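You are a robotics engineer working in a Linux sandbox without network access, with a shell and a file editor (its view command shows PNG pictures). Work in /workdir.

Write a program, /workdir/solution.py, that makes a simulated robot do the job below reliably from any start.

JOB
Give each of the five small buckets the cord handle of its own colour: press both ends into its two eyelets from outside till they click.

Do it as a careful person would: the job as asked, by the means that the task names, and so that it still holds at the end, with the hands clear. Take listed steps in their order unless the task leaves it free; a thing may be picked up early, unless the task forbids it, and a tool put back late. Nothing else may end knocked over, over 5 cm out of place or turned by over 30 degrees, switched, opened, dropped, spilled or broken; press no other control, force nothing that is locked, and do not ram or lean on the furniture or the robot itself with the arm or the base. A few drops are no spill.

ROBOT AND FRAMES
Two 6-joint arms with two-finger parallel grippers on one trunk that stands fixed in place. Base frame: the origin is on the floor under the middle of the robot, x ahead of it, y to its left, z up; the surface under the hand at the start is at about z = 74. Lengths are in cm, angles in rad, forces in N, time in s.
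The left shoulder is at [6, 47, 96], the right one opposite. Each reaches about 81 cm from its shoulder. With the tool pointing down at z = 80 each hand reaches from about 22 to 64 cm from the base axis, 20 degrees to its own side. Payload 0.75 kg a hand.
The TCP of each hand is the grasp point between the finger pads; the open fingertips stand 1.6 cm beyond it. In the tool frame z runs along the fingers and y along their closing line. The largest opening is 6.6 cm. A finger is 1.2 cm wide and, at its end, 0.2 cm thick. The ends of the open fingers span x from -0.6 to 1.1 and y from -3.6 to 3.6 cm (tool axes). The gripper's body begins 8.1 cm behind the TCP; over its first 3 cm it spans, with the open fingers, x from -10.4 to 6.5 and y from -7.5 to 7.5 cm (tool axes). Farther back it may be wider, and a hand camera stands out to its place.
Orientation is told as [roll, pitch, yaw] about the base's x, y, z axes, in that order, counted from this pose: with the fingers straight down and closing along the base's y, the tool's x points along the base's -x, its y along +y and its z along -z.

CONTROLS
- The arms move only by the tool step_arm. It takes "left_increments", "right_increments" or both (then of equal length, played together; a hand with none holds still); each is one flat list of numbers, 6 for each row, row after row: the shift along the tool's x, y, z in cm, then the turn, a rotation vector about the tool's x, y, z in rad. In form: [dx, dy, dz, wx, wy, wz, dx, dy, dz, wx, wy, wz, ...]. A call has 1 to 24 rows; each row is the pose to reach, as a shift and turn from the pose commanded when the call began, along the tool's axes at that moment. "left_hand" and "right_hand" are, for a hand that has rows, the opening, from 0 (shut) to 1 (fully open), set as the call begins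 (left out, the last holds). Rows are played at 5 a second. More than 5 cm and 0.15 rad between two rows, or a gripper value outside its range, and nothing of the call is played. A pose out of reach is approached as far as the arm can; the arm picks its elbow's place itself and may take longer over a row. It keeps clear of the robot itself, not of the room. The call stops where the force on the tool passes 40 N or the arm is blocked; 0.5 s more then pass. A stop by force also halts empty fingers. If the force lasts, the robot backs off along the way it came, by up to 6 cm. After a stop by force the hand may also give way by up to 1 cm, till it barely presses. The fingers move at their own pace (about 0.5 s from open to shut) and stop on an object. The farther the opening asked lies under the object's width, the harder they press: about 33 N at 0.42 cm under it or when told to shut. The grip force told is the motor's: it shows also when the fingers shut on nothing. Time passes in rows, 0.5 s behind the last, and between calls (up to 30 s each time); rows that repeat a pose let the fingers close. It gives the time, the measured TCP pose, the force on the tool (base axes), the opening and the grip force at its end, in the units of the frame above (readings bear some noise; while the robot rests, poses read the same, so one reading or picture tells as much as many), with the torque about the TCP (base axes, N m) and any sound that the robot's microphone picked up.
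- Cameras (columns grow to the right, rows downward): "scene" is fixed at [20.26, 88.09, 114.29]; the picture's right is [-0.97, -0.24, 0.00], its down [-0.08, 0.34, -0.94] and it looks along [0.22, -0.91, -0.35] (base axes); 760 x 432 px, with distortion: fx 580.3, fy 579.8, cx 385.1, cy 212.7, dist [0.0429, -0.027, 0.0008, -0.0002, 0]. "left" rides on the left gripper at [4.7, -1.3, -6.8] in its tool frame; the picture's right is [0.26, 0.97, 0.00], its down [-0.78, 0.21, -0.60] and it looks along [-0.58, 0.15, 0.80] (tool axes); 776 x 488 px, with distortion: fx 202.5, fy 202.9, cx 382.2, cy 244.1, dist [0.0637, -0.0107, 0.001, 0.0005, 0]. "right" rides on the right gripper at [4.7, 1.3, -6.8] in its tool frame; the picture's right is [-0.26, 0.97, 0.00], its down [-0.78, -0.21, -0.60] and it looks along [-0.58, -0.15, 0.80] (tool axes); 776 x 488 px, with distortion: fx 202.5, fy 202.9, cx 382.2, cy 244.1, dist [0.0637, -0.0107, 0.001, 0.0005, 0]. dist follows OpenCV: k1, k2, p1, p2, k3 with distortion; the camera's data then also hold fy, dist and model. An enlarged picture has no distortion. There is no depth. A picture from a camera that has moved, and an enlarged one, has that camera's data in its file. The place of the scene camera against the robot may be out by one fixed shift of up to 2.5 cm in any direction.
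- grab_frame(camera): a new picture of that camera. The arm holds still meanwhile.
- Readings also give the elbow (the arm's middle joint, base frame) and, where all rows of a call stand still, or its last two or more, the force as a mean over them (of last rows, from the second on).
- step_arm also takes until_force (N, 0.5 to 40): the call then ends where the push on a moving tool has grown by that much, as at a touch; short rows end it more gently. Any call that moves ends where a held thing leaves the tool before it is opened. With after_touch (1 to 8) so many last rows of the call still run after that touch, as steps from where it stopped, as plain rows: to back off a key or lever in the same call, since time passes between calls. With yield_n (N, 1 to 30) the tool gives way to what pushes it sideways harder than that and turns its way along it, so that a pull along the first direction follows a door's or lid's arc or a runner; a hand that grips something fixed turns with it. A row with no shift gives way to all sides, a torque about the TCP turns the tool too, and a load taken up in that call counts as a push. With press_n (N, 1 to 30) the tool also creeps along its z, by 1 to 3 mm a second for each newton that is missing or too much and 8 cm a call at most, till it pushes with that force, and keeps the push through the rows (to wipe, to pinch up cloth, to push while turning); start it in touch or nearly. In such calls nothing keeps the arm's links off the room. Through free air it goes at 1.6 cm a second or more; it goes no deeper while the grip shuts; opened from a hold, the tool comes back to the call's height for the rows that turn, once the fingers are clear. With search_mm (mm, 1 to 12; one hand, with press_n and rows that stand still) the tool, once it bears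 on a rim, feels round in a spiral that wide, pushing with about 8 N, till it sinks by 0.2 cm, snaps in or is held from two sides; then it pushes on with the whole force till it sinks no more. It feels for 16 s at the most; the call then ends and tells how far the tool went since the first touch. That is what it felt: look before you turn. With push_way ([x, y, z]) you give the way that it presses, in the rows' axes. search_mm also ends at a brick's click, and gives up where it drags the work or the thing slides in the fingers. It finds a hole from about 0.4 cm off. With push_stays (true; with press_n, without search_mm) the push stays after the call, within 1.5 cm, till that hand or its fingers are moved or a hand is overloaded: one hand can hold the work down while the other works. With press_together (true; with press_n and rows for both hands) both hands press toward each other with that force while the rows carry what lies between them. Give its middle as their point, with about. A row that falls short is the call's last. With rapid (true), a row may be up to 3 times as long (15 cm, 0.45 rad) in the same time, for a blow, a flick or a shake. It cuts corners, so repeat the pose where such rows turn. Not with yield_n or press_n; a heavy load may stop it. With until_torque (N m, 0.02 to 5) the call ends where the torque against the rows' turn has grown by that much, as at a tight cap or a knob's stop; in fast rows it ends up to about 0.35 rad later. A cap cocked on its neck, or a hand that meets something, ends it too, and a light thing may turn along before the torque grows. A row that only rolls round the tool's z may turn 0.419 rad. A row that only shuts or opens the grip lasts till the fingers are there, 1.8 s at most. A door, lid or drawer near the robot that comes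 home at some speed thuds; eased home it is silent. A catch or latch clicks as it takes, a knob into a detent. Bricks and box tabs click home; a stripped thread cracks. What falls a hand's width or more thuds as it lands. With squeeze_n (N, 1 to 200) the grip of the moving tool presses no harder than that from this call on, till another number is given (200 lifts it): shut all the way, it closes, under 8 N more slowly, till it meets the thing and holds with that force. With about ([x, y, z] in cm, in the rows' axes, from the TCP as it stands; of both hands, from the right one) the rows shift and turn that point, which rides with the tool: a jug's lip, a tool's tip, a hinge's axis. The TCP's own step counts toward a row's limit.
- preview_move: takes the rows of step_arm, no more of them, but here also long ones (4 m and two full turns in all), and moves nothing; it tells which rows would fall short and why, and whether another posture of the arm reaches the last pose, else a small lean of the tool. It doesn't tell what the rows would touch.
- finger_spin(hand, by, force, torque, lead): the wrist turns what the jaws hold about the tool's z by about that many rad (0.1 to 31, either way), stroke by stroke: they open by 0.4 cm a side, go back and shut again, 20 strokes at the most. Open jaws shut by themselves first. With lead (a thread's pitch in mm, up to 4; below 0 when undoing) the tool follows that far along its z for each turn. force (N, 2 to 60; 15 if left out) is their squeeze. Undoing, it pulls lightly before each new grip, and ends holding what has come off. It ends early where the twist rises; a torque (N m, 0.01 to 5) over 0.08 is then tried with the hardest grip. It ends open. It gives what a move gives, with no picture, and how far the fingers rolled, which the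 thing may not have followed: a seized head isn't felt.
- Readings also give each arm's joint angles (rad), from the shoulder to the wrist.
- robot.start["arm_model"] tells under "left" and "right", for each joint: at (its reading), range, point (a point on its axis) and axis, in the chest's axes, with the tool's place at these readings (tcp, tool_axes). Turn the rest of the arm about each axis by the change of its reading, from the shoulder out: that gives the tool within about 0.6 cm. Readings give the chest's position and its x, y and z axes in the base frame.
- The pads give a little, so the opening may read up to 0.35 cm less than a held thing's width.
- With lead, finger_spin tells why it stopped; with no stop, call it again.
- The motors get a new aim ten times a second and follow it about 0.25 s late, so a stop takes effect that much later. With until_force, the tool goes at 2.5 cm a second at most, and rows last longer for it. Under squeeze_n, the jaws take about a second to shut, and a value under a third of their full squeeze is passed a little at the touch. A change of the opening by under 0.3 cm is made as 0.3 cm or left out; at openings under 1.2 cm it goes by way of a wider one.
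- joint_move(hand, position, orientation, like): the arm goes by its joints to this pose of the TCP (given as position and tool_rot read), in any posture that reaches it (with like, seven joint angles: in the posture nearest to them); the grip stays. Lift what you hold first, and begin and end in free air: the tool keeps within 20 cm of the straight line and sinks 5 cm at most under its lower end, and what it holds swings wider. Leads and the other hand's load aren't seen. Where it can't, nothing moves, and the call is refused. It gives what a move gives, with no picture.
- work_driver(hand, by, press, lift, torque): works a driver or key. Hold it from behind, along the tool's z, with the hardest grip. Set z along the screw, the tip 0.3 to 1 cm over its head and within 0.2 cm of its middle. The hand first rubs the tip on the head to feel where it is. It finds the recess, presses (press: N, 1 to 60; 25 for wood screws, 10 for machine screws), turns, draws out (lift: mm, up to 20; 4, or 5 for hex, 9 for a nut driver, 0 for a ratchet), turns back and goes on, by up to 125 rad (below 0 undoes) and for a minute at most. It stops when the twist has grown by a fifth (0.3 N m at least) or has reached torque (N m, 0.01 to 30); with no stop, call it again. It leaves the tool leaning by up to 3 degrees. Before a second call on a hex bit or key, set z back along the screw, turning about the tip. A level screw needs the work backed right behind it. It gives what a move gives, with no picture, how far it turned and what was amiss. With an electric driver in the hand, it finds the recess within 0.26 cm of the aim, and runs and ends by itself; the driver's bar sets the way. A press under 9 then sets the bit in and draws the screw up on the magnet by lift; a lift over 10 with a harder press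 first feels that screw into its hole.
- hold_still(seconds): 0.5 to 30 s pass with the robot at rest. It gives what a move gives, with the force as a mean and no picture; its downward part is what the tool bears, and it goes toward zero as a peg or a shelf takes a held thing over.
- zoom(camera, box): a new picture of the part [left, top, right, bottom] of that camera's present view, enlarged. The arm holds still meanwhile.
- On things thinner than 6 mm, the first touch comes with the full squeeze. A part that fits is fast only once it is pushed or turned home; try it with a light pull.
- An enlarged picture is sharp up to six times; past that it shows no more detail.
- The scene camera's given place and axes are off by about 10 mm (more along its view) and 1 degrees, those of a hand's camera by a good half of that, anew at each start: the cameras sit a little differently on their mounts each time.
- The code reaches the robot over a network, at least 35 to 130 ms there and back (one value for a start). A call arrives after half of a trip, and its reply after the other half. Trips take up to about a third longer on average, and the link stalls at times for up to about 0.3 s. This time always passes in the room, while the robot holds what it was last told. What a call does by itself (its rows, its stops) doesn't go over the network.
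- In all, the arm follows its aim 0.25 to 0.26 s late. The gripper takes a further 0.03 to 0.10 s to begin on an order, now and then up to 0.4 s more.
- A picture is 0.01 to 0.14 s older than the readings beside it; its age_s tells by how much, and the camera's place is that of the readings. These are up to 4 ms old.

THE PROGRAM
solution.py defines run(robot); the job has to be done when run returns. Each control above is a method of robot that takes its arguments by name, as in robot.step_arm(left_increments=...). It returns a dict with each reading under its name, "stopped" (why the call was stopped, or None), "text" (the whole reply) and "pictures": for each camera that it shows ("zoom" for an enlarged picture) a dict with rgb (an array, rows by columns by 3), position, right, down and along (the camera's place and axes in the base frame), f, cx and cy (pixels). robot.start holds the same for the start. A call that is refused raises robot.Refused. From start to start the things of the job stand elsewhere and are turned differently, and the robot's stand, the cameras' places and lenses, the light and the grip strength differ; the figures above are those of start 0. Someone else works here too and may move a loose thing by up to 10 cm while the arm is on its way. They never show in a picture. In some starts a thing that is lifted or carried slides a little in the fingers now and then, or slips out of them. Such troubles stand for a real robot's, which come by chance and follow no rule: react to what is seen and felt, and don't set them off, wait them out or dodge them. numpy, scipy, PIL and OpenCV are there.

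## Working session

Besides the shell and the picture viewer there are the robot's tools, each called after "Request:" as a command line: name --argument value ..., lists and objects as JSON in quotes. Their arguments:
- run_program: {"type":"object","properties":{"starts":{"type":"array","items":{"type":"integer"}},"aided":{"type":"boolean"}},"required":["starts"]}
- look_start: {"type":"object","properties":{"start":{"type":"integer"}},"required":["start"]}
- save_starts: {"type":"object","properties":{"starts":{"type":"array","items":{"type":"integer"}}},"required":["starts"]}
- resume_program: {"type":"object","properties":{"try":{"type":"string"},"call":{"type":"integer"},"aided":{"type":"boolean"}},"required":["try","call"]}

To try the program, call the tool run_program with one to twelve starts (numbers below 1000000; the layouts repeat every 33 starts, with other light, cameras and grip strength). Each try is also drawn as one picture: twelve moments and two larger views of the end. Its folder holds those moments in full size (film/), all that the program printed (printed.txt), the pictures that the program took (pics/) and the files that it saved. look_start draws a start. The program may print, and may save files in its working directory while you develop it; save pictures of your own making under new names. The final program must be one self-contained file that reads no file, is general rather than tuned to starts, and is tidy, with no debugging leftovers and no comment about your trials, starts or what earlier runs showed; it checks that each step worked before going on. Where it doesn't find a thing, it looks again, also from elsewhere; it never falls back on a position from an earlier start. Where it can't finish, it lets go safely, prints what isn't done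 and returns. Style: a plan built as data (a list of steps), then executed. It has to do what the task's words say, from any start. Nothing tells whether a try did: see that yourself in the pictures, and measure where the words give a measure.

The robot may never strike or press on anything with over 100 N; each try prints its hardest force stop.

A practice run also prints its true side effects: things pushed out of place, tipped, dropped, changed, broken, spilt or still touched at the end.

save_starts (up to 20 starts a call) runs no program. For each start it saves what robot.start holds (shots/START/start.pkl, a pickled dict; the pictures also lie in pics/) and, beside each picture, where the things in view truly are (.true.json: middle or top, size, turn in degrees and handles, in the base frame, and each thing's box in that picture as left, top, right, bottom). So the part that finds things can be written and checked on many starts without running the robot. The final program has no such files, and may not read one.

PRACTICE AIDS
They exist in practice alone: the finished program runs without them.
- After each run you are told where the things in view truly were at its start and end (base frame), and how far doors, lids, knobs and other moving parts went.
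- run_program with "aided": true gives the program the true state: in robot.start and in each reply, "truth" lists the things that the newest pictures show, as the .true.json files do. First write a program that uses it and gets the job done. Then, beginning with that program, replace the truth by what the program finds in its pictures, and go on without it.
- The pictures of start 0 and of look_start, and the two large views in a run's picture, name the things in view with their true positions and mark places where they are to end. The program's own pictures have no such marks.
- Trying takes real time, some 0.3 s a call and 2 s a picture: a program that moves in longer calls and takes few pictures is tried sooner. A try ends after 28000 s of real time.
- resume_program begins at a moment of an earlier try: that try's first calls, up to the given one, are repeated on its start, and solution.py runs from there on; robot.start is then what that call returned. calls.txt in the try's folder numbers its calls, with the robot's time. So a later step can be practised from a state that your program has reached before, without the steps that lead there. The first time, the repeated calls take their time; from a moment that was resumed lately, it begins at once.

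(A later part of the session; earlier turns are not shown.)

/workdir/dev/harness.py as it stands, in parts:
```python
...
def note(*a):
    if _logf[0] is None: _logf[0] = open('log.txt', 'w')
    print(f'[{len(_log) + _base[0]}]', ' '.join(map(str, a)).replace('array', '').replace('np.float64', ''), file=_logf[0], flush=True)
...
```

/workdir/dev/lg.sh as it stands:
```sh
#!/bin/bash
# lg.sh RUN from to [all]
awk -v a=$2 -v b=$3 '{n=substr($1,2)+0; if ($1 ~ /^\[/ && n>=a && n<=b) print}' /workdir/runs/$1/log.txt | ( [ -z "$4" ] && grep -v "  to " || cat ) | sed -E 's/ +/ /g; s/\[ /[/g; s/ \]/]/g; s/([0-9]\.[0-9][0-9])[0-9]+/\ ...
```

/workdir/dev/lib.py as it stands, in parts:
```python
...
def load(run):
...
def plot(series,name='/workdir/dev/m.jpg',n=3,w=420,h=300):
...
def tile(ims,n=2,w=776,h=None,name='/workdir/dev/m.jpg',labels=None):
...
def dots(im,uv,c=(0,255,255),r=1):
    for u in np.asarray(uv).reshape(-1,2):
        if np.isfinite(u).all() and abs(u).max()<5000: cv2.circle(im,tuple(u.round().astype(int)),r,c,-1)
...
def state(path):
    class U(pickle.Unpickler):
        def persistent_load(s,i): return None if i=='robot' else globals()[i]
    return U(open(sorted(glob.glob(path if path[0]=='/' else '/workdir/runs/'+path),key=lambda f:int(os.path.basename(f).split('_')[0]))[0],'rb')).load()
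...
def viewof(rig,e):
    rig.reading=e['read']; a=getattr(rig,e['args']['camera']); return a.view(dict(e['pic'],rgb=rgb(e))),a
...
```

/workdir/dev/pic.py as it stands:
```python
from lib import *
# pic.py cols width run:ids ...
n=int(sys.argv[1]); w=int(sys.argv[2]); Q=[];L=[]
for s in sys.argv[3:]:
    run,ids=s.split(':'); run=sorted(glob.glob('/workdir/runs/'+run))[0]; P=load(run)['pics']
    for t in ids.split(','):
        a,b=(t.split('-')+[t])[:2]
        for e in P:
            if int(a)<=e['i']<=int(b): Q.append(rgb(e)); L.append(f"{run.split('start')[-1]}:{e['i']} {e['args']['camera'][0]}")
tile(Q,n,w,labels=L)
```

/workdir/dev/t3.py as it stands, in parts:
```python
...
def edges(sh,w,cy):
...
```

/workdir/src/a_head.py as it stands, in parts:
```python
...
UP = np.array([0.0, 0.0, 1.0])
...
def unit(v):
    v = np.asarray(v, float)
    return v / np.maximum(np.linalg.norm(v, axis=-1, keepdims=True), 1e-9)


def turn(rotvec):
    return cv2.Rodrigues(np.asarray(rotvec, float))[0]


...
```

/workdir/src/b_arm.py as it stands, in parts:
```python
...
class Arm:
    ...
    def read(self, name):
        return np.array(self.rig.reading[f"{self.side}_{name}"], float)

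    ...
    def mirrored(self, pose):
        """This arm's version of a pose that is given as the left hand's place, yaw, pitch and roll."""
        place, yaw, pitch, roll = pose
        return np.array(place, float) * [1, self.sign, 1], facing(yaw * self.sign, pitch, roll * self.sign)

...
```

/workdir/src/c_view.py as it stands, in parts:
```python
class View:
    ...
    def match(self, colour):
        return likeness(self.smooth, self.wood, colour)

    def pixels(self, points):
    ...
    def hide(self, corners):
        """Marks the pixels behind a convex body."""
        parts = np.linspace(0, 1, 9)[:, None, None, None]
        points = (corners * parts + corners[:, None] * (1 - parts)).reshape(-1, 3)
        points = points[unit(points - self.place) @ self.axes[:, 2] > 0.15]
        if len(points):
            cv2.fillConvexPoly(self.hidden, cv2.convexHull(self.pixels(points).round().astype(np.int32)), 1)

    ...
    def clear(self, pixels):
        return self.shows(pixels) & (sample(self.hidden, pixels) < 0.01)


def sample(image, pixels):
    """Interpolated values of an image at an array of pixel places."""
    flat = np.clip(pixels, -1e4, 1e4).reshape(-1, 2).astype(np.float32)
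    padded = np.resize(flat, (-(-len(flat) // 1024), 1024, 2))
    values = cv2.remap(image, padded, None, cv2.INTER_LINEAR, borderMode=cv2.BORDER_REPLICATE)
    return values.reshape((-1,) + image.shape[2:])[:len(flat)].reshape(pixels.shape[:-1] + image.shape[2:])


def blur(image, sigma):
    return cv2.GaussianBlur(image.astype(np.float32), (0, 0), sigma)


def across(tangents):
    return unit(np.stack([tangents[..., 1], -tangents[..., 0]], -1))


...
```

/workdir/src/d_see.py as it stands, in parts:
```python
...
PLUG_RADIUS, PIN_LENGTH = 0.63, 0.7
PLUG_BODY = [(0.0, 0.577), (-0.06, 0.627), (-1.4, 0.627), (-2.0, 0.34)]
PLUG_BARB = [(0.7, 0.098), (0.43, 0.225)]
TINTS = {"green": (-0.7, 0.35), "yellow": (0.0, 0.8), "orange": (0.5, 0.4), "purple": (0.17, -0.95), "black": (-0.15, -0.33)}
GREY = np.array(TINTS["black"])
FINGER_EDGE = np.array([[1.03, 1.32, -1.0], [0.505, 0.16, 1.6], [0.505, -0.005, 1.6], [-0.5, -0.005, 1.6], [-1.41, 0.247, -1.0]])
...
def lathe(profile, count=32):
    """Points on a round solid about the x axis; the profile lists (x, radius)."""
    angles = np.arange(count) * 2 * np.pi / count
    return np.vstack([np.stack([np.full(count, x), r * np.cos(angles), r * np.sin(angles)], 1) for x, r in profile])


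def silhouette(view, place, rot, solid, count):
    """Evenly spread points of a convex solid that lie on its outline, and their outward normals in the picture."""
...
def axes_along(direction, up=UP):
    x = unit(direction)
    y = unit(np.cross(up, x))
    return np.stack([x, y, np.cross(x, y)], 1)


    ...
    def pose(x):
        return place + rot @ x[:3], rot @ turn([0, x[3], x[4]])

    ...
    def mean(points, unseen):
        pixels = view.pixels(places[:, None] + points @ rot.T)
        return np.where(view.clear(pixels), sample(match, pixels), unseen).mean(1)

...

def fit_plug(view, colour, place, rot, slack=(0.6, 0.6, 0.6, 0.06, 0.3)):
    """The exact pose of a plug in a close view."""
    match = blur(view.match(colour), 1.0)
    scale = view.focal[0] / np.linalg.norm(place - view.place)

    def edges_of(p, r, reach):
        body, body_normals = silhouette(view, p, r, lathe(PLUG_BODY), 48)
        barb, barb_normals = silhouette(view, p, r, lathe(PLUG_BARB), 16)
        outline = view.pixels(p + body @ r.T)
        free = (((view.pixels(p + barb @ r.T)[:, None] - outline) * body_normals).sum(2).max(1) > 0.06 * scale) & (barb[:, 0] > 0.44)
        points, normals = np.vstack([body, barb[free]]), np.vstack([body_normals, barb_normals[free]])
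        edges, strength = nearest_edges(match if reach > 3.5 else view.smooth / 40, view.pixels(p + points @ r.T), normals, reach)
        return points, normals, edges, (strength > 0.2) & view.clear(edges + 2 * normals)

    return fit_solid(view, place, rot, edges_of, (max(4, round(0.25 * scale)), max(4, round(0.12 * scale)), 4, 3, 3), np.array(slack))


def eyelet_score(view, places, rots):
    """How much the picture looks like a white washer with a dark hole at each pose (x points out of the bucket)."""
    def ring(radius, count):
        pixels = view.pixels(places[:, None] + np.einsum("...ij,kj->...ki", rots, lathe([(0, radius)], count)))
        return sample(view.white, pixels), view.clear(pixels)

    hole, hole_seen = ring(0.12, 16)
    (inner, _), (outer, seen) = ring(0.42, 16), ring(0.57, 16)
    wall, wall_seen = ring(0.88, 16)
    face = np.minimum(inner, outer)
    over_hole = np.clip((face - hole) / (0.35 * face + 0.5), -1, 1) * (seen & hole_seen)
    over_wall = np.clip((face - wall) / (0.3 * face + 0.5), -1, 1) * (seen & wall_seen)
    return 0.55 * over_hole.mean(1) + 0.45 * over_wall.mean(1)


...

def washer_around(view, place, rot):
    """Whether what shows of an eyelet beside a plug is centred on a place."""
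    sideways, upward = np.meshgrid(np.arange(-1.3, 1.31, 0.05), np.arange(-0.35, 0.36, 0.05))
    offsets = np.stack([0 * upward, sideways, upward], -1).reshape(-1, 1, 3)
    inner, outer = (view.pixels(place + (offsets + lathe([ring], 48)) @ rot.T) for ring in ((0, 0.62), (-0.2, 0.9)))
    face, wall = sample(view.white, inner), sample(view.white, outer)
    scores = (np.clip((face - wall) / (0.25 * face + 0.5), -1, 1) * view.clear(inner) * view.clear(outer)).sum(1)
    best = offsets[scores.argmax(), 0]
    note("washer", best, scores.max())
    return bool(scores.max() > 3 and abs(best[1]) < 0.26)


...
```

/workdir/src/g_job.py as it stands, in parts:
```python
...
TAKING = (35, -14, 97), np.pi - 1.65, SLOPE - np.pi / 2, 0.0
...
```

```bash
cd /workdir; cat > dev/ent2.py <<'E'
import re,glob,sys,numpy as np
np.set_printoptions(suppress=True,precision=2,linewidth=200)
num=lambda s:np.array([float(x) for x in re.findall(r'-?\d+\.?\d*',s)])
I=lambda v:' '.join('%3d'%round(100*x) for x in v)
for f in sorted(glob.glob(f'/workdir/runs/{sys.argv[1]}*/log.txt')):
    T={};c=0; E={'left':[],'right':[]}; out=[]
    for l in open(f):
        if 'CORRECTED' in l: c=1
        if 'TRUE' in l:
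            s=l.split()[2]; T[s]=num(l.split(s)[1])
            if not c and T[s][3]>0: E[s].append(T[s])
        if 'ENTER' in l:
            m=re.match(r'\[(\d+)\] ENTER (\d) (\[.*?\]) (.*)',l)
            out.append(f"  {m[1]} m{m[2]} c{c} {np.array(eval(m[3]),int)} L {I(T['left'][:3])} R {I(T['right'][:3])}"); c=0
        if 'RESULT' in l: out[-1]+=' '+l.strip()[-8:]
    print(f.split('/')[-2])
    for s in E:
        e=np.array(E[s]); a=lambda x:(x+45)%90-45
        print(' ',s[0],'tip',I(e[:,6:9].mean(0)),'eye',I(e[:,9:12].mean(0)),'true-bel',I((e[:,:3]-e[:,3:6]).mean(0)),'sd',I((e[:,:3]-e[:,3:6]).std(0)),'yaw',np.median(a(e[:,12]-e[:,13])).round(1),np.median(a(e[:,13]-e[:,14])),'tilt',np.median(e[:,15]).round(1),np.median(e[:,16]))
    print('\n'.join(out))
E
python3 dev/ent2.py 037
```

```text
037_start100
  l tip -43   3 -11 eye -28   4  -5 true-bel  14   0   6 sd   4   5   3 yaw 0.5 0.0 tilt 89.7 90.0
  r tip -17  -5 -26 eye -19 -42 -21 true-bel  -2 -37   5 sd  15  48   6 yaw -13.4 13.0 tilt 88.3 91.0
  114 m0 c1 [0 0] L  68   7  -4 R  21 -18 -30
  135 m1 c0 [1 1] L  36   9   8 R  25   5   1
  166 m0 c1 [1 1] L  35   3  -2 R  35   6  -8 RESULT 1
037_start103
  l tip -51  41 -15 eye -45  45 -15 true-bel   6   4  -1 sd   4   7   2 yaw 0.5 2.0 tilt 90.4 89.0
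  r tip   9 -23 -27 eye  10 -21 -27 true-bel   0   2   1 sd   7   4   8 yaw -1.2 0.5 tilt 89.8 89.0
  109 m1 c1 [1 1] L  40  -7   7 R  29   9  -2
  131 m0 c0 [1 0] L  29  10   6 R  20  -2   7
  154 m1 c1 [1 0] L  29  -1   6 R  28   5  -4
  181 m2 c1 [1 1] L  32  15 -13 R  33  -9  -3 RESULT 1
037_start104
  l tip  -9  20 -29 eye  -4  24 -28 true-bel   5   4   1 sd   4   4   4 yaw -1.8 3.0 tilt 87.5 92.0
  r tip -39 -22  -5 eye -37 -20  -7 true-bel   1   2  -3 sd   7   3   4 yaw 0.8 -1.0 tilt 89.9 90.0
  105 m0 c1 [1 1] L  38  -8   3 R  38  -3   7
  126 m1 c0 [1 1] L  20   4  -3 R  28  -4  -4
  154 m1 c1 [0 0] L  29  -2   4 R  28  -2   6
  182 m1 c1 [1 0] L  28  -2   3 R  28   3   3
  209 m2 c1 [1 1] L  35   1  -5 R  24  -6  -3 RESULT 1
037_start106
  l tip -33 -32 -12 eye -28 -30  -6 true-bel   5   2   6 sd   4   3   4 yaw 1.1 1.0 tilt 90.6 89.0
  r tip -27  63 -17 eye -21  66 -13 true-bel   6   2   4 sd   2   6   3 yaw -0.6 0.0 tilt 90.2 90.0
  130 m1 c1 [0 0] L  38   6  -4 R  28   2  10
  151 m0 c0 [0 1] L  24  -2   6 R  34   4   6
  178 m1 c1 [1 1] L  29  -2  -4 R  29   3  -3 RESULT 1
037_start108
  l tip   3  56 -29 eye  23 -25  35 true-bel  20 -81  64 sd  37  89  21 yaw 1.3 0.0 tilt 90.6 89.0
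  r tip -64 -47 -23 eye -61 -78  -2 true-bel   3 -31  21 sd  20  70  18 yaw 1.0 -2.0 tilt 90.0 89.0
  130 m0 c1 [1 1] L  28  -5   6 R  18   1  -1
  152 m0 c0 [1 0] L   7 -41  96 R  44  31  -4
  183 m1 c1 [1 0] L  54  -2  -5 R  25 -62  -2
037_start110
  l tip -12  27 -25 eye   3  30 -19 true-bel  15   3   6 sd   6   3   2 yaw 1.4 0.0 tilt 89.6 90.0
  r tip -68 -20 -10 eye -67 -20 -14 true-bel   1   0  -4 sd   8   6   3 yaw 0.3 0.0 tilt 89.9 90.0
  109 m1 c1 [1 0] L  20   2  -1 R  29   6  -2
  131 m2 c0 [1 1] L  37  10   6 R  37   4  -3
  159 m1 c1 [1 0] L  37  11 -14 R  27   0   8
  184 m0 c1 [1 1] L  28   1   8 R  38   2  -4 RESULT 1
037_start111
  l tip -13  16 -22 eye  -8  21 -21 true-bel   5   5   0 sd   4   7   4 yaw 1.4 1.0 tilt 90.7 89.0
  r tip -58 -11 -17 eye -44  -6  -7 true-bel  13   5  10 sd   6   3   3 yaw -0.1 0.0 tilt 89.4 90.0
  103 m2 c0 [0 0] L  39  13   6 R  39   7   9
  132 m1 c1 [1 1] L  34  -2   5 R  21  -3  -2
  153 m1 c0 [0 1] L  31   0  -5 R  41   1   8
  180 m0 c1 [1 0] L  29  -2   6 R  36 -11  -3
  207 m2 c1 [0 1] L  31   0   5 R  41   3 -10
  234 m0 c1 [0 0] L  27   4   4 R  37 -11 -11
  261 m1 c1 [1 1] L  27  -5   6 R  27   0  -1 RESULT 1
037_start99
  l tip -50  25 -14 eye -41  25  -7 true-bel   9   0   7 sd   5   7   6 yaw 0.3 1.0 tilt 89.8 90.0
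  r tip   3 -22 -18 eye  10 -25 -17 true-bel   7  -3   1 sd   5   4   5 yaw -0.7 0.0 tilt 90.2 90.0
  105 m1 c0 [1 1] L  22  -1   6 R  24  -5  -4
  132 m2 c1 [1 1] L  24 -13  -2 R  32   4   6
  154 m2 c0 [1 0] L  42   2   8 R  32   3   1
  184 m1 c1 [0 1] L  30   6   6 R  21   0   5
  209 m2 c1 [1 1] L  26  -4  -3 R  25   9  -2 RESULT 2
  321 m2 c1 [1 1] L  28  15  -3 R  31 -12  -3
  346 m1 c0 [1 1] L  29   5   8 R  41  -5   1
  374 m2 c1 [1 1] L  29  -8  -3 R  29   4   6 RESULT 2
```

```bash
cd /workdir; grep -h -A1 "HEARD snap" runs/03[67]*/log.txt | grep squeeze | awk '{print $3}' | sort -n | uniq -c | tr '\n' ' '; echo; grep -h HEARD runs/03[67]*/log.txt | cut -d' ' -f3- | sort | uniq -c; cat > dev/plugset.py <<'E'
from lib import *
import re
num=lambda s:np.array([float(x) for x in re.findall(r'-?\d+\.?\d*',s)])
def plugset(pat):
    out=[]
    for run in sorted(glob.glob('/workdir/runs/'+pat)):
        d=load(run); P={e['i']:e for e in d['pics']}; rig=state(run+'/*.state').rig; prev=None
        for l in open(run+'/log.txt'):
            w=l.split()
            if len(w)<2: continue
            if w[1]=='STATE' and '_' in w[2]: colour=w[2].split('_')[0]
            if w[1] in('STATE','shut'): prev=None;k=0
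            if w[1]=='pick' and 'None' not in l: pick=num(l)[2:5]
            if w[1]=='plug':
                v=num(l); e=P[int(v[0])]
                out.append(dict(run=run.split('/')[-1],i=int(v[0]),e=e,rig=rig,colour=colour,score=v[1],edges=v[2],place=v[3:6],axis=v[6:9],prev=prev,k=k,air=v[5]>85,pick=pick,side=e['args']['camera'])); prev=out[-1]; k+=1
    return out
if __name__=='__main__':
    S=plugset('03[67]*')
    for side,s in(('left',1),('right',-1)):
        A=np.array([np.r_[x['place'],x['axis']]*[1,s,1,1,s,1] for x in S if x['air'] and x['k']==1 and x['colour']!='black' and x['side']==side])
        print(side,len(A),np.median(A,0),A.std(0),A.min(0),A.max(0),sep='\n')
    for k in range(3): print(np.percentile([x['place'][2] for x in S if not x['air'] and x['k']==k and x['colour']!='black'],[0,10,50,90,100]))
E
cd dev; python3 plugset.py
```

```text
      3 12      27 15       4 17       1 23 
     20 snap
     15 snap, snap
      4 thud
left
25
[ 35.116 -13.89   97.151   0.034  -0.016  -0.999]
[0.938 0.553 0.6   0.039 0.038 0.004]
[ 33.921 -15.623  96.554   0.019  -0.085  -1.   ]
[ 38.508 -12.918  99.131   0.187   0.07   -0.981]
right
23
[ 35.174 -13.948  97.026   0.074  -0.001  -0.997]
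[0.364 0.356 0.39  0.042 0.036 0.002]
[ 34.504 -14.526  96.34   -0.032  -0.087  -1.   ]
[ 35.816 -13.04   97.762   0.151   0.064  -0.988]
[74.256 74.42  74.559 74.682 74.704]
[74.26  74.392 74.565 74.661 74.697]
[74.181 74.368 74.53  74.679 74.7  ]
```

```bash
cd /workdir; grep -B3 -A1 "HEARD thud" runs/03[67]*/log.txt | sed -E 's/ +/ /g; s/runs.//; s/.log.txt//' | cut -c1-130; dev/lg.sh 037_start108 128 190 | grep -E "eyelet|ENTER" | cut -c1-100 | head -30; cd dev; python3 pic.py 4 400 037_start108:129-130,133-135,151-152,182-189
```

```text
036_start103-[715] to right [ 33. -8.5 106. ] err [-0.34 -0.02 -0.02] F [2.7 3.8 1.5] w 1.1
036_start103-[716] to left [ 33. 8.5 120. ] err [-0.23 -0. 0.06] F [-0.6 0.7 -3.3] w 1.12
036_start103-[716] to right [ 33. -8.5 120. ] err [-0.72 -0.09 1.03] F [-1.4 -2.3 -2.7] w 1.1
036_start103:[717] HEARD thud
036_start103-[719] to right [ 35. -38. 125.] err [-0.37 0.01 0.25] F [2.6 0.5 3.1] w 1.1
--
036_start104-[393] held left [-0.996 -0.014 0.987] [-0.99 -0.003 -0.139] 0.66 fault 1.88
036_start104-[394] to left [ 33. 8.5 120. ] err [-0.19 0.53 1.11] F [-2.4 1.8 -3.1] w 1.14
036_start104-[394] to right [ 33. -8.5 120. ] err [-0.3 -0.44 0.48] F [-1. 0.3 -3.5] w 1.14
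036_start104:[395] HEARD thud
036_start104-[397] to left [35.8 -4.2 99. ] err [ 0.19 0.19 -0.16] F [ 1.2 -0.9 2. ] w 2.85
--
036_start99-[306] held left [-0.724 -0.009 0.939] [-0.995 -0.009 -0.095] 0.74 fault 1.64
036_start99-[307] to left [ 33. 8.5 120. ] err [-0.12 0.54 0.72] F [-0.6 0.3 -3. ] w 1.12
036_start99-[307] to right [ 33. -8.5 120. ] err [-0.47 -0.3 0.91] F [-1.7 -1.3 -4. ] w 1.12
036_start99:[308] HEARD thud
036_start99-[310] to left [35.8 -4.2 99. ] err [ 0.14 0.2 -0.3 ] F [ 0.4 -0.4 0.9] w 2.82
--
036_start99-[571] held left [-0.568 0. 0.815] [-0.997 0.001 -0.074] 0.74 fault 1.52
036_start99-[572] to left [ 33. 8.5 120. ] err [-0.3 0.45 0.8 ] F [-1. -0.2 -2.1] w 1.12
036_start99-[572] to right [ 33. -8.5 120. ] err [-0.44 -0.6 1.08] F [-2.4 -1.8 -4.4] w 1.12
036_start99:[573] HEARD thud
036_start99-[575] to left [35.8 -4.2 99. ] err [ 0.27 0.19 -0.38] F [1. 0.1 0.2] w 2.82
[130] ENTER 0 [True, True] [[0.27, -0.00, 0.03], [0.21, -0.02, 0.02]] [[-0.03, -0.29, 0.24], [0.08, 
[133] eyelet left [41.22 -0.97 83.89] [-0.11 0.99 0.05] 45 0.99 rel [-2.00 -5.72 -7.04]
[134] eyelet right [42.75 -12.39 83.04] [0.08 -0.99 -0.04] 45 0.83 rel [-0.52 8.26 -8.14]
[137] eyelet left [41.37 -0.99 83.80] [-0.10 0.99 0.03] 46 0.94 rel [-1.40 -0.18 0.24]
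[138] eyelet right [42.56 -12.27 82.97] [0.08 -0.99 -0.05] 37 0.69 rel [-1.60 -0.20 -0.16]
[143] eyelet left [41.37 -0.98 83.84] [-0.10 0.99 0.02] 32 0.6 rel [-0.68 0.07 -0.04]
[144] eyelet right [42.59 -12.34 83.04] [0.09 -0.99 -0.06] 34 0.79 rel [-0.58 0.06 0.09]
[152] ENTER 0 [True, False] [[0.21, -0.04, 0.06], [0.23, 0.04, -0.02]] [[-0.15, 0.08, -0.23], [-0.22
[155] eyelet left [41.51 -0.9 83.66] [-0.15 0.98 0.03] 45 0.98 rel [-2.00 -6.72 -8.04]
[156] eyelet right [43.34 -12.21 83.12] [0.12 -0.99 -0.03] 44 0.91 rel [-0.84 7.57 -8.00]
[159] eyelet left [41.64 -0.87 83.58] [-0.14 0.98 0.02] 46 0.92 rel [-1.33 -0.14 0.17]
[160] eyelet right [43.27 -12.18 83.12] [0.13 -0.99 -0.04] 39 0.73 rel [-1.58 -0.08 0.15]
[165] eyelet left [41.64 -0.96 83.57] [-0.15 0.98 -0.00] 27 0.62 rel [-0.74 0.14 -0.15]
[166] eyelet right [43.29 -12.26 83.17] [0.13 -0.99 -0.04] 38 0.83 rel [-0.68 0.04 0.15]
[183] ENTER 1 [True, False] [[0.31, 0.00, 0.01], [0.29, -0.08, 0.05]] [[-0.14, -0.07, 0.00], [-0.1 ,
[186] eyelet left [39.54 -2.38 83.78] [-0.52 0.85 0.04] 45 0.97 rel [-4.48 -5.61 -6.94]
[187] eyelet right [45.73 -12.00 83.16] [0.12 -0.99 0.00] 16 0.3 rel [-1.56 8.13 -7.76]
[189] eyelet right [47.79 -10.82 84.81] [0.21 -0.97 0.00] 9 0.11 rel [-1.56 10.48 -9.17]
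```

View /workdir/dev/m.jpg

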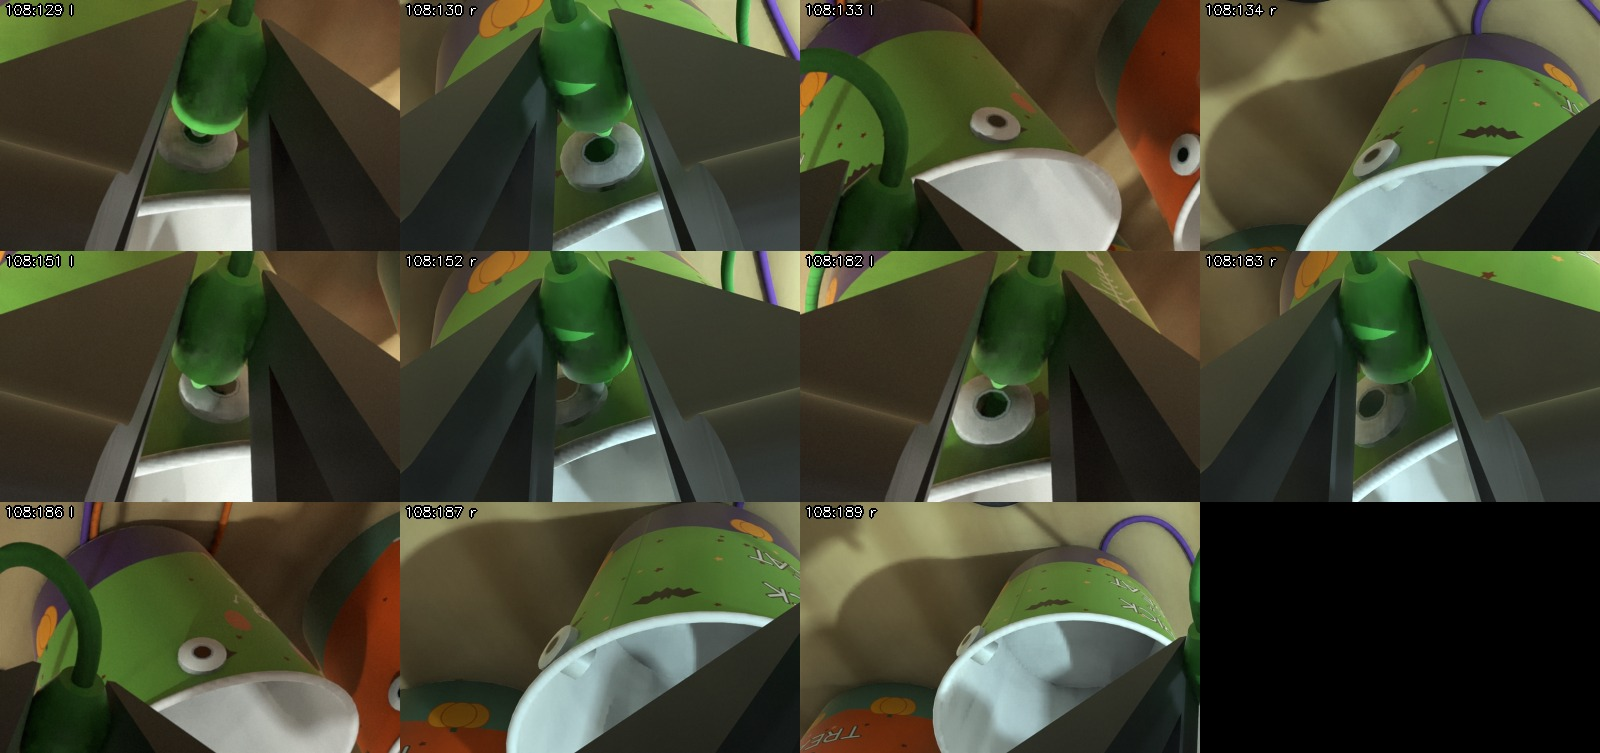

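```bash
cd /workdir; cat > dev/entset.py <<'E'
from lib import *
import re
num=lambda s:np.array([float(x) for x in re.findall(r'-?\d+\.?\d*',s)])
def entset(pat):
    out=[]
    for run in sorted(glob.glob('/workdir/runs/'+pat)):
        d=load(run); P={e['i']:e for e in d['pics']}; rig=state(run+'/*.state').rig; held={}; eye={}; cur=[]; last=None
        for l in open(run+'/log.txt'):
            w=l.split()
            if len(w)<2: continue
            v=num(l)
            if w[1]=='held': held[w[2]]=v[1:7]
            if w[1]=='eyelet':
                if v[8]>0.35: eye[w[2]]=v[1:7]
                if last and last[0].get('clicks')==1 and len(last)==2 and 'free' not in last[0] and v[8]>.35:
                    for x in last: x['free']=w[2]
            if w[1]=='washer':
                e=P[int(v[0])]; s=e['args']['camera']; cur.append(dict(run=run.split('/')[-1],i=int(v[0]),e=e,rig=rig,side=s,held=held[s],eye=eye[s]))
            if w[1]=='ENTER':
                m=re.match(r'\[(\d+)\] ENTER (\d) (\[.*?\]) (.*)',l); o=num(m[4]).reshape(2,-1,3)
                for k,x in enumerate(cur): x.update(mode=int(m[2]),before=o[0,k],after=o[1,k],n=len(cur))
                out.append(cur); last=cur; cur=[]
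            if w[1]=='RESULT':
                for x in last: x['clicks']=int(v[-1])
    return out
def vw(x):
    view,arm=viewof(x['rig'],x['e']); at,rot=arm.pose
    p,r=x['held'][:3],axes_along(x['held'][3:],-UP)
    view.hide(at+(p+1.06*lathe(PLUG_BODY+PLUG_BARB,12)@r.T)@rot.T)
    return view,at+rot@(p+PIN_LENGTH*r[:,0]),axes_along(x['eye'][3:])
def washer(view,place,rot):
    sideways, upward = np.meshgrid(np.arange(-1.3, 1.31, 0.04), np.arange(-0.8, 0.81, 0.04))
    offsets = np.stack([0 * upward, sideways, upward], -1).reshape(-1, 1, 3)
    total=0
    for a,b,n in(((0,0.66),(-0.2,0.85),48),((0.07,0.36),(0.07,0.2),24)):
        inner, outer = (view.pixels(place + (offsets + lathe([ring], n)) @ rot.T) for ring in (a,b))
        face, wall = sample(view.white, inner), sample(view.white, outer)
        total = total+(np.clip((face - wall) / (0.25 * face + 0.5), -1, 1) * view.clear(inner) * view.clear(outer)).sum(1)
    w=np.maximum(total-total.max()+1.5,0)
    return w@offsets[:,0,1:]/w.sum(),total.max()
if __name__=='__main__':
    S=entset(sys.argv[1])
    for g in S:
        for x in g: x['off'],x['score']=washer(*vw(x))
    pickle.dump([[{k:v for k,v in x.items() if k!='rig'} for x in g] for g in S],open('ent.pkl','wb'))
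    I=lambda v:' '.join('%3d'%round(100*x) for x in v)
    for g in sorted((g for g in S if 'clicks' in g[0]),key=lambda g:(len(g),g[0]['clicks'])):
        print(g[0]['run'][1:3],g[0]['run'][9:],g[0]['i'],'m%d'%g[0]['mode'],'c%d'%g[0]['clicks'],g[0].get('free','-')[0],*[f"| {x['side'][0]} {I(x['off'])} {x['score']:.0f}" for x in g])
    X=[x for g in S for x in g if x['score']>12]
    plot([(f'mode {m}',[([x['off'][0] for x in X if x['mode']==m and x['side']==s and x['n']==2],[x['off'][1] for x in X if x['mode']==m and x['side']==s and x['n']==2]) for s in('left','right')]+[([-1,1],[-.7,.7])]) for m in range(3)])
E
cd dev; python3 entset.py '03[67]*'
```

```text
36 104 207 m2 c0 - | l  -2  18 38
36 104 374 m1 c0 - | l   2  20 39
36 99 239 m2 c0 - | l  -5 -20 21
36 99 261 m2 c0 - | l  -8   9 33
36 99 285 m1 c0 - | l  -4   5 33
36 99 341 m2 c0 - | l   0  34 40
36 99 379 m1 c0 - | l -31   8 17
36 99 498 m1 c0 - | l   4  48 42
36 99 522 m0 c0 - | l -12 -15 19
36 99 548 m1 c0 - | l  -2   4 28
36 99 605 m1 c0 - | l  -5  10 33
36 99 631 m2 c0 - | l  -5 -17 20
36 100 282 m2 c1 - | l   1   6 30
36 103 448 m2 c1 - | l   1   4 26
36 104 230 m1 c1 - | l   1   9 29
36 104 451 m1 c1 - | l   1   5 30
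36 105 692 m1 c1 - | r   2   8 34
36 99 687 m0 c1 - | l  -6   8 33
36 99 835 m1 c1 - | l  -6   4 32
36 105 578 m0 c0 - | l  20  -2 24 | r  43  21 33
36 100 256 m2 c1 l | l -26  25 35 | r   6  -4 27
36 103 404 m2 c1 l | l   5  49 36 | r  10  -2 16
36 104 182 m2 c1 l | l   4  27 36 | r   6   4 23
36 104 349 m2 c1 l | l   5  32 40 | r   5   0 17
36 105 661 m0 c1 r | l  -4 -23 22 | r  32   3 29
36 99 199 m1 c1 l | l  26  -1 19 | r   2   5 28
36 99 808 m1 c1 l | l  28   5 22 | r   0   9 35
37 100 165 m0 c1 - | l  -6   4 33 | r   0  16 35
37 103 180 m2 c1 - | l  -2   6 24 | r  31   9 29
37 104 208 m2 c1 - | l -43  15 26 | r   5  -2 17
37 106 177 m1 c1 - | l -26  19 31 | r   4   2 26
37 110 183 m0 c1 - | l  -7   1 26 | r -31   5 15
37 111 260 m1 c1 - | l -29  11 29 | r   1   4 29
36 100 120 m0 c2 - | l   1   8 31 | r   2   4 28
36 103 223 m2 c2 - | l  -2  12 27 | r   0   4 25
36 103 655 m0 c2 - | l  18   4 27 | r  -9 -14 17
36 103 882 m0 c2 - | l  -3   9 33 | r  -2  12 31
36 105 99 m2 c2 - | l   2  14 36 | r   4   2 26
36 105 197 m2 c2 - | l  -7  -7 18 | r   0  15 32
36 105 297 m2 c2 - | l  -2   5 30 | r   2  15 35
36 105 415 m1 c2 - | l  -3   5 30 | r   0   8 33
36 106 140 m2 c2 - | l  -2   5 25 | r   6  -4 25
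36 106 282 m0 c2 - | l  -1   8 32 | r   3   4 31
36 106 470 m1 c2 - | l  -7   1 27 | r   1   4 31
36 99 100 m0 c2 - | l  -2   5 28 | r  -2   4 33
36 99 1049 m0 c2 - | l  -3   6 27 | r   2   4 27
37 99 208 m2 c2 - | l  -5  -5 17 | r  -2   4 27
37 99 373 m2 c2 - | l  -9  -2 22 | r  -6  26 38
```

View /workdir/dev/m.jpg

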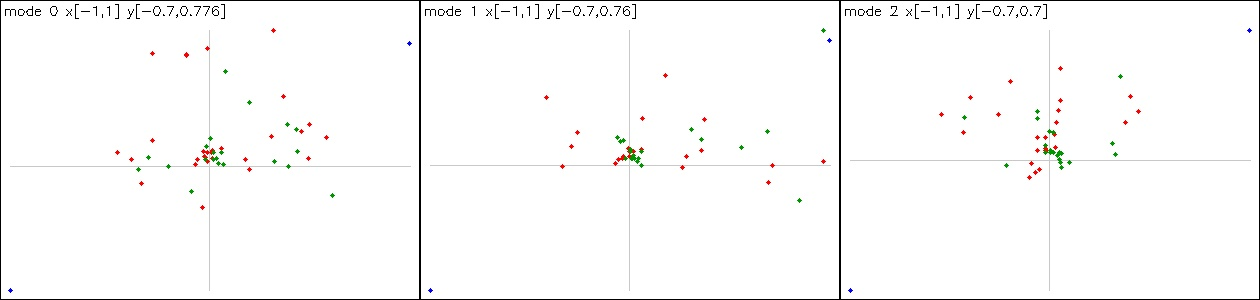

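```bash
cd /workdir; for r in 105 106; do grep -E "sight|back plan" runs/036_start$r/log.txt | grep -A2 "back plan" | grep -v "^--" | sed -E 's/ +/ /g; s/\[ /[/g; s/ \]/]/g; s/([0-9]\.[0-9][0-9])[0-9]+/\1/g; s/[()]//g' | cut -c1-100; done; cd dev; python3 - <<'E'
import pickle,numpy as np
S=pickle.load(open('ent.pkl','rb'))
for m in range(3):
    G=[g for g in S if len(g)==2 and g[0]['mode']==m]
    ins=lambda x:x['score']>12 and abs(x['off'][0])<.19 and -.2<x['off'][1]<.17
    near=lambda x:x['score']>8 and np.linalg.norm(x['off'])<.7
    print(m,len(G),'both',sum(all(map(ins,g)) for g in G),'one+near',sum(sum(map(ins,g))==1 and all(map(near,g)) for g in G),'one+far',sum(sum(map(ins,g))==1 and not all(map(near,g)) for g in G))
E
python3 pic.py 4 400 036_start105:134,232,332,730,707-712 036_start106:176
```

```text
[117] back plan [0. 0. 0.] 4.33, 'left', -0.7, -1, 0.5, [[33.5 , 25. , 84.55], 1.27, [54.20, 39.12, 
[120] sight green [39.70 -9.25 84.47] [0.00 -0.00 1.] 0.98 eye 0.3 1.82
[134] sight green [54.57 39.60 84.83] [-0.07 0.00 0.99] 1.0 eye 0.28 -3.09
[215] back plan [0. 0. 0.] 1.45, 'right', 2.45, 1, 0.25, [[39.5 , -19. , 84.55], 0.0, [43.91, -29.65
[217] sight purple [34.63 -1.75 84.38] [-0. 0.00 1.] 1.0 eye 0.21 -1.64
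[231] sight purple [44.59 -29.15 84.74] [0.03 -0.02 0.99] 0.94 eye 0.3 2.99
[315] back plan [0. 0. 0.] 1.08, 'right', -2.05, 1, 0.25, [[41.5 , -9. , 84.55], -1.31, [52.70, -11.
[317] sight yellow [34.19 -1.60 84.37] [-0.00 0.00 1.] 1.0 eye 0.31 -1.62
[331] sight yellow [53.35 -11.74 84.60] [-0.02 -0.00 1.] 0.71 eye 0.44 -3.09
[433] back plan [0. 0. 0.] 1.62, 'left', -1.1, -1, 0.5, [[39.5 , 1. , 84.55], 0.0, [52.11 , 3.56, 84
[436] sight orange [37.52 -0.10 84.39] [0.00 -0.00 1.] 0.98 eye 0.33 1.5
[450] sight orange [52.83 3.39 84.69] [-0.05 0.01 0.99] 0.85 eye 0.37 -3.04
[713] back plan [0. 0. 0.] 1.57, 'left', -0.7, -1, 0.25, [[35.5 , 9. , 84.55], 0.62, [53.41, 20.72, 
[716] sight black [36.32 -0.29 84.39] [0.00 -0.00 1.] 1.0 eye 0.23 1.88
[730] sight black [54.01 21.12 84.64] [-0.04 0.00 0.99] 1.0 eye 0.34 -3.02
[158] back plan [0. 0. 0.] 3.41, 'left', 1.57, 1, 0.5, [[40.5 , 23. , 84.55], 1.53, [57.24, 35.24, 8
[161] sight green [42.14 -7.56 84.59] [0.00 0. 1.] 0.94 eye 0.18 1.55
[175] sight green [57.34 34.98 84.76] [-0.05 -0.00 0.99] 1.0 eye 0.28 3.07
[300] back plan [0. 0. 0.] 5.62, 'left', -1.1, -1, 0.5, [[46.5 , 3. , 84.55], 1.66, [57.03, 2.89, 84
[303] sight orange [39.97 -2.87 84.59] [0.00 0.00 1.] 0.96 eye 0.29 1.55
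[317] sight orange [57.44 2.59 84.53] [0.00 0.00 1.] 0.96 eye 0.39 -3.02
[488] back plan [0. 0. 0.] 1.68, 'right', -2.05, 1, 0.25, [[48.5 , -13. , 84.55], -0.69, [56.82, -10
[490] sight yellow [39.31 -1.91 84.34] [0.00 0.00 1.] 1.0 eye 0.33 -1.82
[504] sight yellow [57.20 -10.89 84.43] [0.00 0.00 1.] 0.96 eye 0.42 3.02
0 33 both 8 one+near 8 one+far 1
1 25 both 7 one+near 9 one+far 3
2 30 both 7 one+near 13 one+far 1
```

View /workdir/dev/m.jpg

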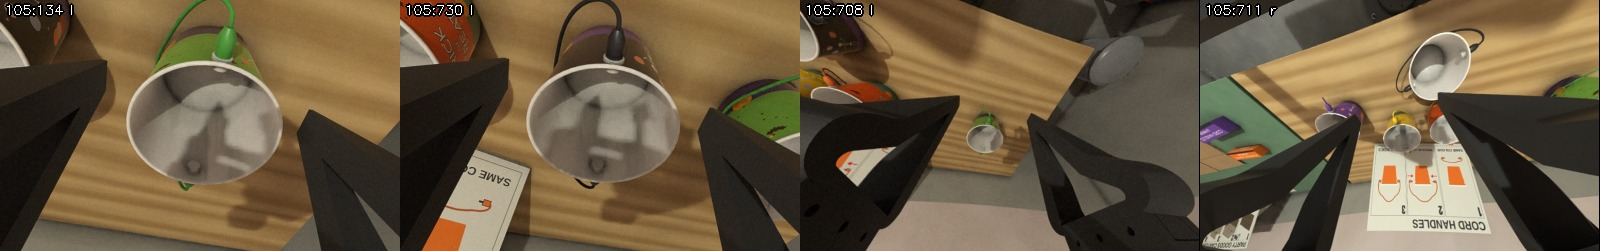

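```bash
cd /workdir; cp -r src /tmp/src_036; python3 - <<'E'
import re
s=open('src/d_see.py').read()
a=s.index('def fit_plug('); b=s.index('def eyelet_score(')
s=s[:a]+s[b:]
a=s.index('def washer_around(')
s=s[:a]+'''def hole_beside(view, place, rot):
    """How far an eyelet lies beside and above the place where a pin touches, by what shows of it round the plug."""
    sideways, upward = np.meshgrid(np.arange(-1.3, 1.31, 0.04), np.arange(-0.8, 0.81, 0.04))
    offsets = np.stack([0 * upward, sideways, upward], -1).reshape(-1, 1, 3)
    scores = 0
    for count, *rings in ((48, (0, 0.66), (-0.2, 0.85)), (24, (0.07, 0.36), (0.07, 0.2))):
        on, off = (view.pixels(place + (offsets + lathe([ring], count)) @ rot.T) for ring in rings)
        face = sample(view.white, on)
        scores += (np.clip((face - sample(view.white, off)) / (0.25 * face + 0.5), -1, 1) * view.clear(on) * view.clear(off)).sum(1)
    note("washer", np.average(offsets[:, 0, 1:], 0, np.maximum(scores - scores.max() + 1.5, 0)), scores.max())
    return np.average(offsets[:, 0, 1:], 0, np.maximum(scores - scores.max() + 1.5, 0)) if scores.max() > 10 else np.ones(2)


def edge_field(view, sigma):
    """Direction and sureness of the colour edges, as the cosine and sine of twice their angle."""
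    down, right = np.gradient(blur(np.sqrt(view.rgb + 8), sigma), axis=(0, 1))
    xx, yy, xy = (right * right).sum(2), (down * down).sum(2), (right * down).sum(2)
    return (np.dstack([yy - xx, -2 * xy]) / (xx + yy + 3 * np.median(xx + yy) + 0.03 / sigma ** 2)[..., None]).astype(np.float32)


def plug_outline(view, place, rot, held):
    """Short strokes along the edges that a plug shows, as their two ends in its own axes."""
    solids = (PLUG_BODY, 44), (PLUG_BARB, 14), (PLUG_BODY[-1:], 18) if held else (PLUG_CORD, 14)
    parts = [silhouette(view, place, rot, lathe(profile), count) for profile, count in solids]
    points, normals = (np.vstack(each) for each in zip(*parts))
    pixels = view.pixels(place + points @ rot.T)
    shown = (((pixels[:, None] - pixels[:44]) * normals[:44]).sum(2).max(1) > 2) | (np.arange(len(points)) < 44)
    if held:
        shown = (shown | (points[:, 0] < -1.9)) & ((np.abs(points[:, 1]) < 0.5) | ((place + points @ rot.T)[:, 0] > 0.5))
    else:
        shown &= points[:, 0] > PLUG_CORD[1][0] + 0.01
    strokes = 0.02 * across(normals) @ view.axes[:, :2].T @ rot
    return np.stack([points, points + strokes])[:, shown]


def fit_plug(view, place, rot, slack, colour=None):
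    """Pose and score of a plug, by an evolving crowd of guesses.

    slack is the expected error along the plug's x, y, z and about its y and z. Without a colour it is the plug
    between the fingers, and the view is in tool axes.
    """
    random, slack = np.random.default_rng(0), np.array(slack)
    scale = view.focal[0] / np.linalg.norm(place - view.place)
    match = colour and blur(view.match(colour) * (1 - view.hidden), 0.05 * scale)
    core = lathe([(-0.3, 0.35), (-0.8, 0.35), (-1.4, 0.35)], 4)

    def score(guesses, field, strokes):
        axes = (rot @ Rotation.from_rotvec(guesses[:, 2:] * [0, 1, 1]).as_matrix()).transpose(0, 2, 1)
        starts, ends, inside = (view.pixels(place + guesses[:, None, :3] @ rot.T + points @ axes) for points in (*strokes, core))
        (x, y), edges = np.moveaxis(unit(ends - starts), -1, 0), sample(field, starts)
        fit = (edges[..., 0] * (x * x - y * y) + edges[..., 1] * 2 * x * y).mean(1)
        if colour:
            fit += 0.8 * np.minimum(sample(match, inside).mean(1) - 0.5, 0)
        return fit - 0.012 * ((guesses / slack) ** 2).sum(1)

    crowd = np.vstack([np.zeros(5), random.normal(size=(int(4000 + 6000 * slack[0] * slack[1]), 5)) * slack * 1.3])
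    for sigma, count in ((4.0, 300), (2.2, 200), (1.3, 60)):
        field = edge_field(view, sigma) * (1 - view.hidden[..., None] * bool(colour))
        strokes = plug_outline(view, place + rot @ crowd[0, :3], rot @ turn([0, *crowd[0, 3:]]), held=not colour)
        scores = score(crowd, field, strokes)
        crowd, scores = crowd[np.argsort(-scores)[:count]], -np.sort(-scores)[:count]
        for _ in range(20):
            steps = (random.permutation(crowd) - random.permutation(crowd)) * random.random((count, 1)) ** 2
            trials = crowd + steps + random.normal(size=crowd.shape) * 0.002 * sigma
            results = score(trials, field, strokes)
            crowd, scores = np.where((results > scores)[:, None], trials, crowd), np.maximum(results, scores)
        crowd = crowd[np.argsort(-scores)]
    return place + rot @ crowd[0, :3], rot @ turn([0, *crowd[0, 3:]]), float(scores.max())
'''
s=s.replace("PLUG_BARB = [(0.7, 0.098), (0.43, 0.225)]\n","PLUG_BARB = [(0.7, 0.098), (0.43, 0.225)]\nPLUG_CORD = [(-2.0, 0.2), (-2.9, 0.2)]\n")
open('src/d_see.py','w').write(s)
E
cat > dev/t23.py <<'E'
from plugset import *
import time
S=plugset('036*'); ims=[];L=[]; R=[]
sel=[x for x in S if (x['colour']=='black' and (x['k']==0 or not x['air'] and x['k']<2)) or (x['colour']!='black' and x['i']%3==0)]
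for x in sel:
    view,arm=viewof(x['rig'],x['e']); t=time.time()
    if x['air']:
        if x['k']==0:
            p,rot=arm.mirrored(TAKING); r=fit_plug(view,p,axes_along(-UP,rot[:,2]),(1.3,1.8,1.3,0.1,0.12),x['colour'])
        else: r=fit_plug(view,x['prev']['place'],axes_along(x['prev']['axis'],arm.pose[1][:,2]),(0.6,0.6,0.6,0.06,0.06),x['colour'])
    else:
        p=np.r_[(x['pick'] if x['k']==0 or x['colour']=='black' else x['prev']['place'])[:2],74.58]; a=axes_along(x['axis']*[1,1,0]); s=1.2 if x['k']==0 else .5
        r=fit_plug(view,p,a,(s,s,0.15,0.05,0.2),x['colour'])
        if x['k']==0:
            f=fit_plug(view,p-2*a[:,0],a*[-1,-1,1],(s,s,0.15,0.05,0.2),x['colour']); x['flip']=round(f[2],2)
            if f[2]>r[2]: x['flip']=-round(r[2],2); r=f
    R.append((x['air'],min(x['k'],2),x['colour']=='black',r[2],*(r[0]-x['place'])@arm.pose[1],time.time()-t,x.get('flip',0)))
    if x['colour']=='black' or r[2]<.5:
        im=rgb(x['e']); dots(im,view.pixels(r[0]+plug_outline(view,r[0],r[1],False)[0]@r[1].T),r=2); ims.append(im); L.append(f"{x['run'][9:]}:{x['i']} {r[2]:.2f} {x.get('flip','')} {r[0].round(1)}")
R=np.array(R)
for key in sorted(set(map(tuple,R[:,:3]))):
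    Q=R[(R[:,:3]==key).all(1)]; print(np.array(key,int),len(Q),'score',np.percentile(Q[:,3],[0,50]).round(2),'d',Q[:,4:7].mean(0).round(2),Q[:,4:7].std(0).round(2),'t',Q[:,7].mean().round(1),'flip',(np.abs(Q[:,8])-Q[:,3]).max().round(2))
tile(ims[:30],6,280,labels=L)
E
cd dev; OMP_NUM_THREADS=1 python3 t23.py
```

```text
[0 0 0] 4 score [0.73 0.76] d [-0.03  0.    0.05] [0.04 0.01 0.08] t 1.0 flip -0.25
[0 0 1] 8 score [0.59 0.76] d [ 0.65  0.07 -0.66] [0.84 0.05 0.46] t 1.0 flip -0.2
[0 1 0] 9 score [0.69 0.75] d [-0.01  0.    0.01] [0.04 0.01 0.07] t 0.4 flip -0.69
[0 1 1] 8 score [0.33 0.7 ] d [ 0.58  0.16 -0.88] [0.33 0.13 0.49] t 0.4 flip -0.33
[0 2 0] 6 score [0.66 0.75] d [-0.01  0.01  0.02] [0.03 0.01 0.04] t 0.4 flip -0.66
[1 0 0] 4 score [0.74 0.76] d [-0.03 -0.    0.08] [0.05 0.01 0.17] t 0.6 flip -0.74
[1 0 1] 25 score [0.71 0.78] d [ 2.11 -0.27  1.71] [2.02 2.57 2.71] t 0.6 flip -0.71
[1 1 0] 16 score [-0.23  0.8 ] d [-0.23  0.21  0.17] [0.54 0.59 0.21] t 0.4 flip 0.23
[1 2 0] 22 score [0.68 0.81] d [-0.03  0.    0.04] [0.02 0.01 0.03] t 0.4 flip -0.68
```

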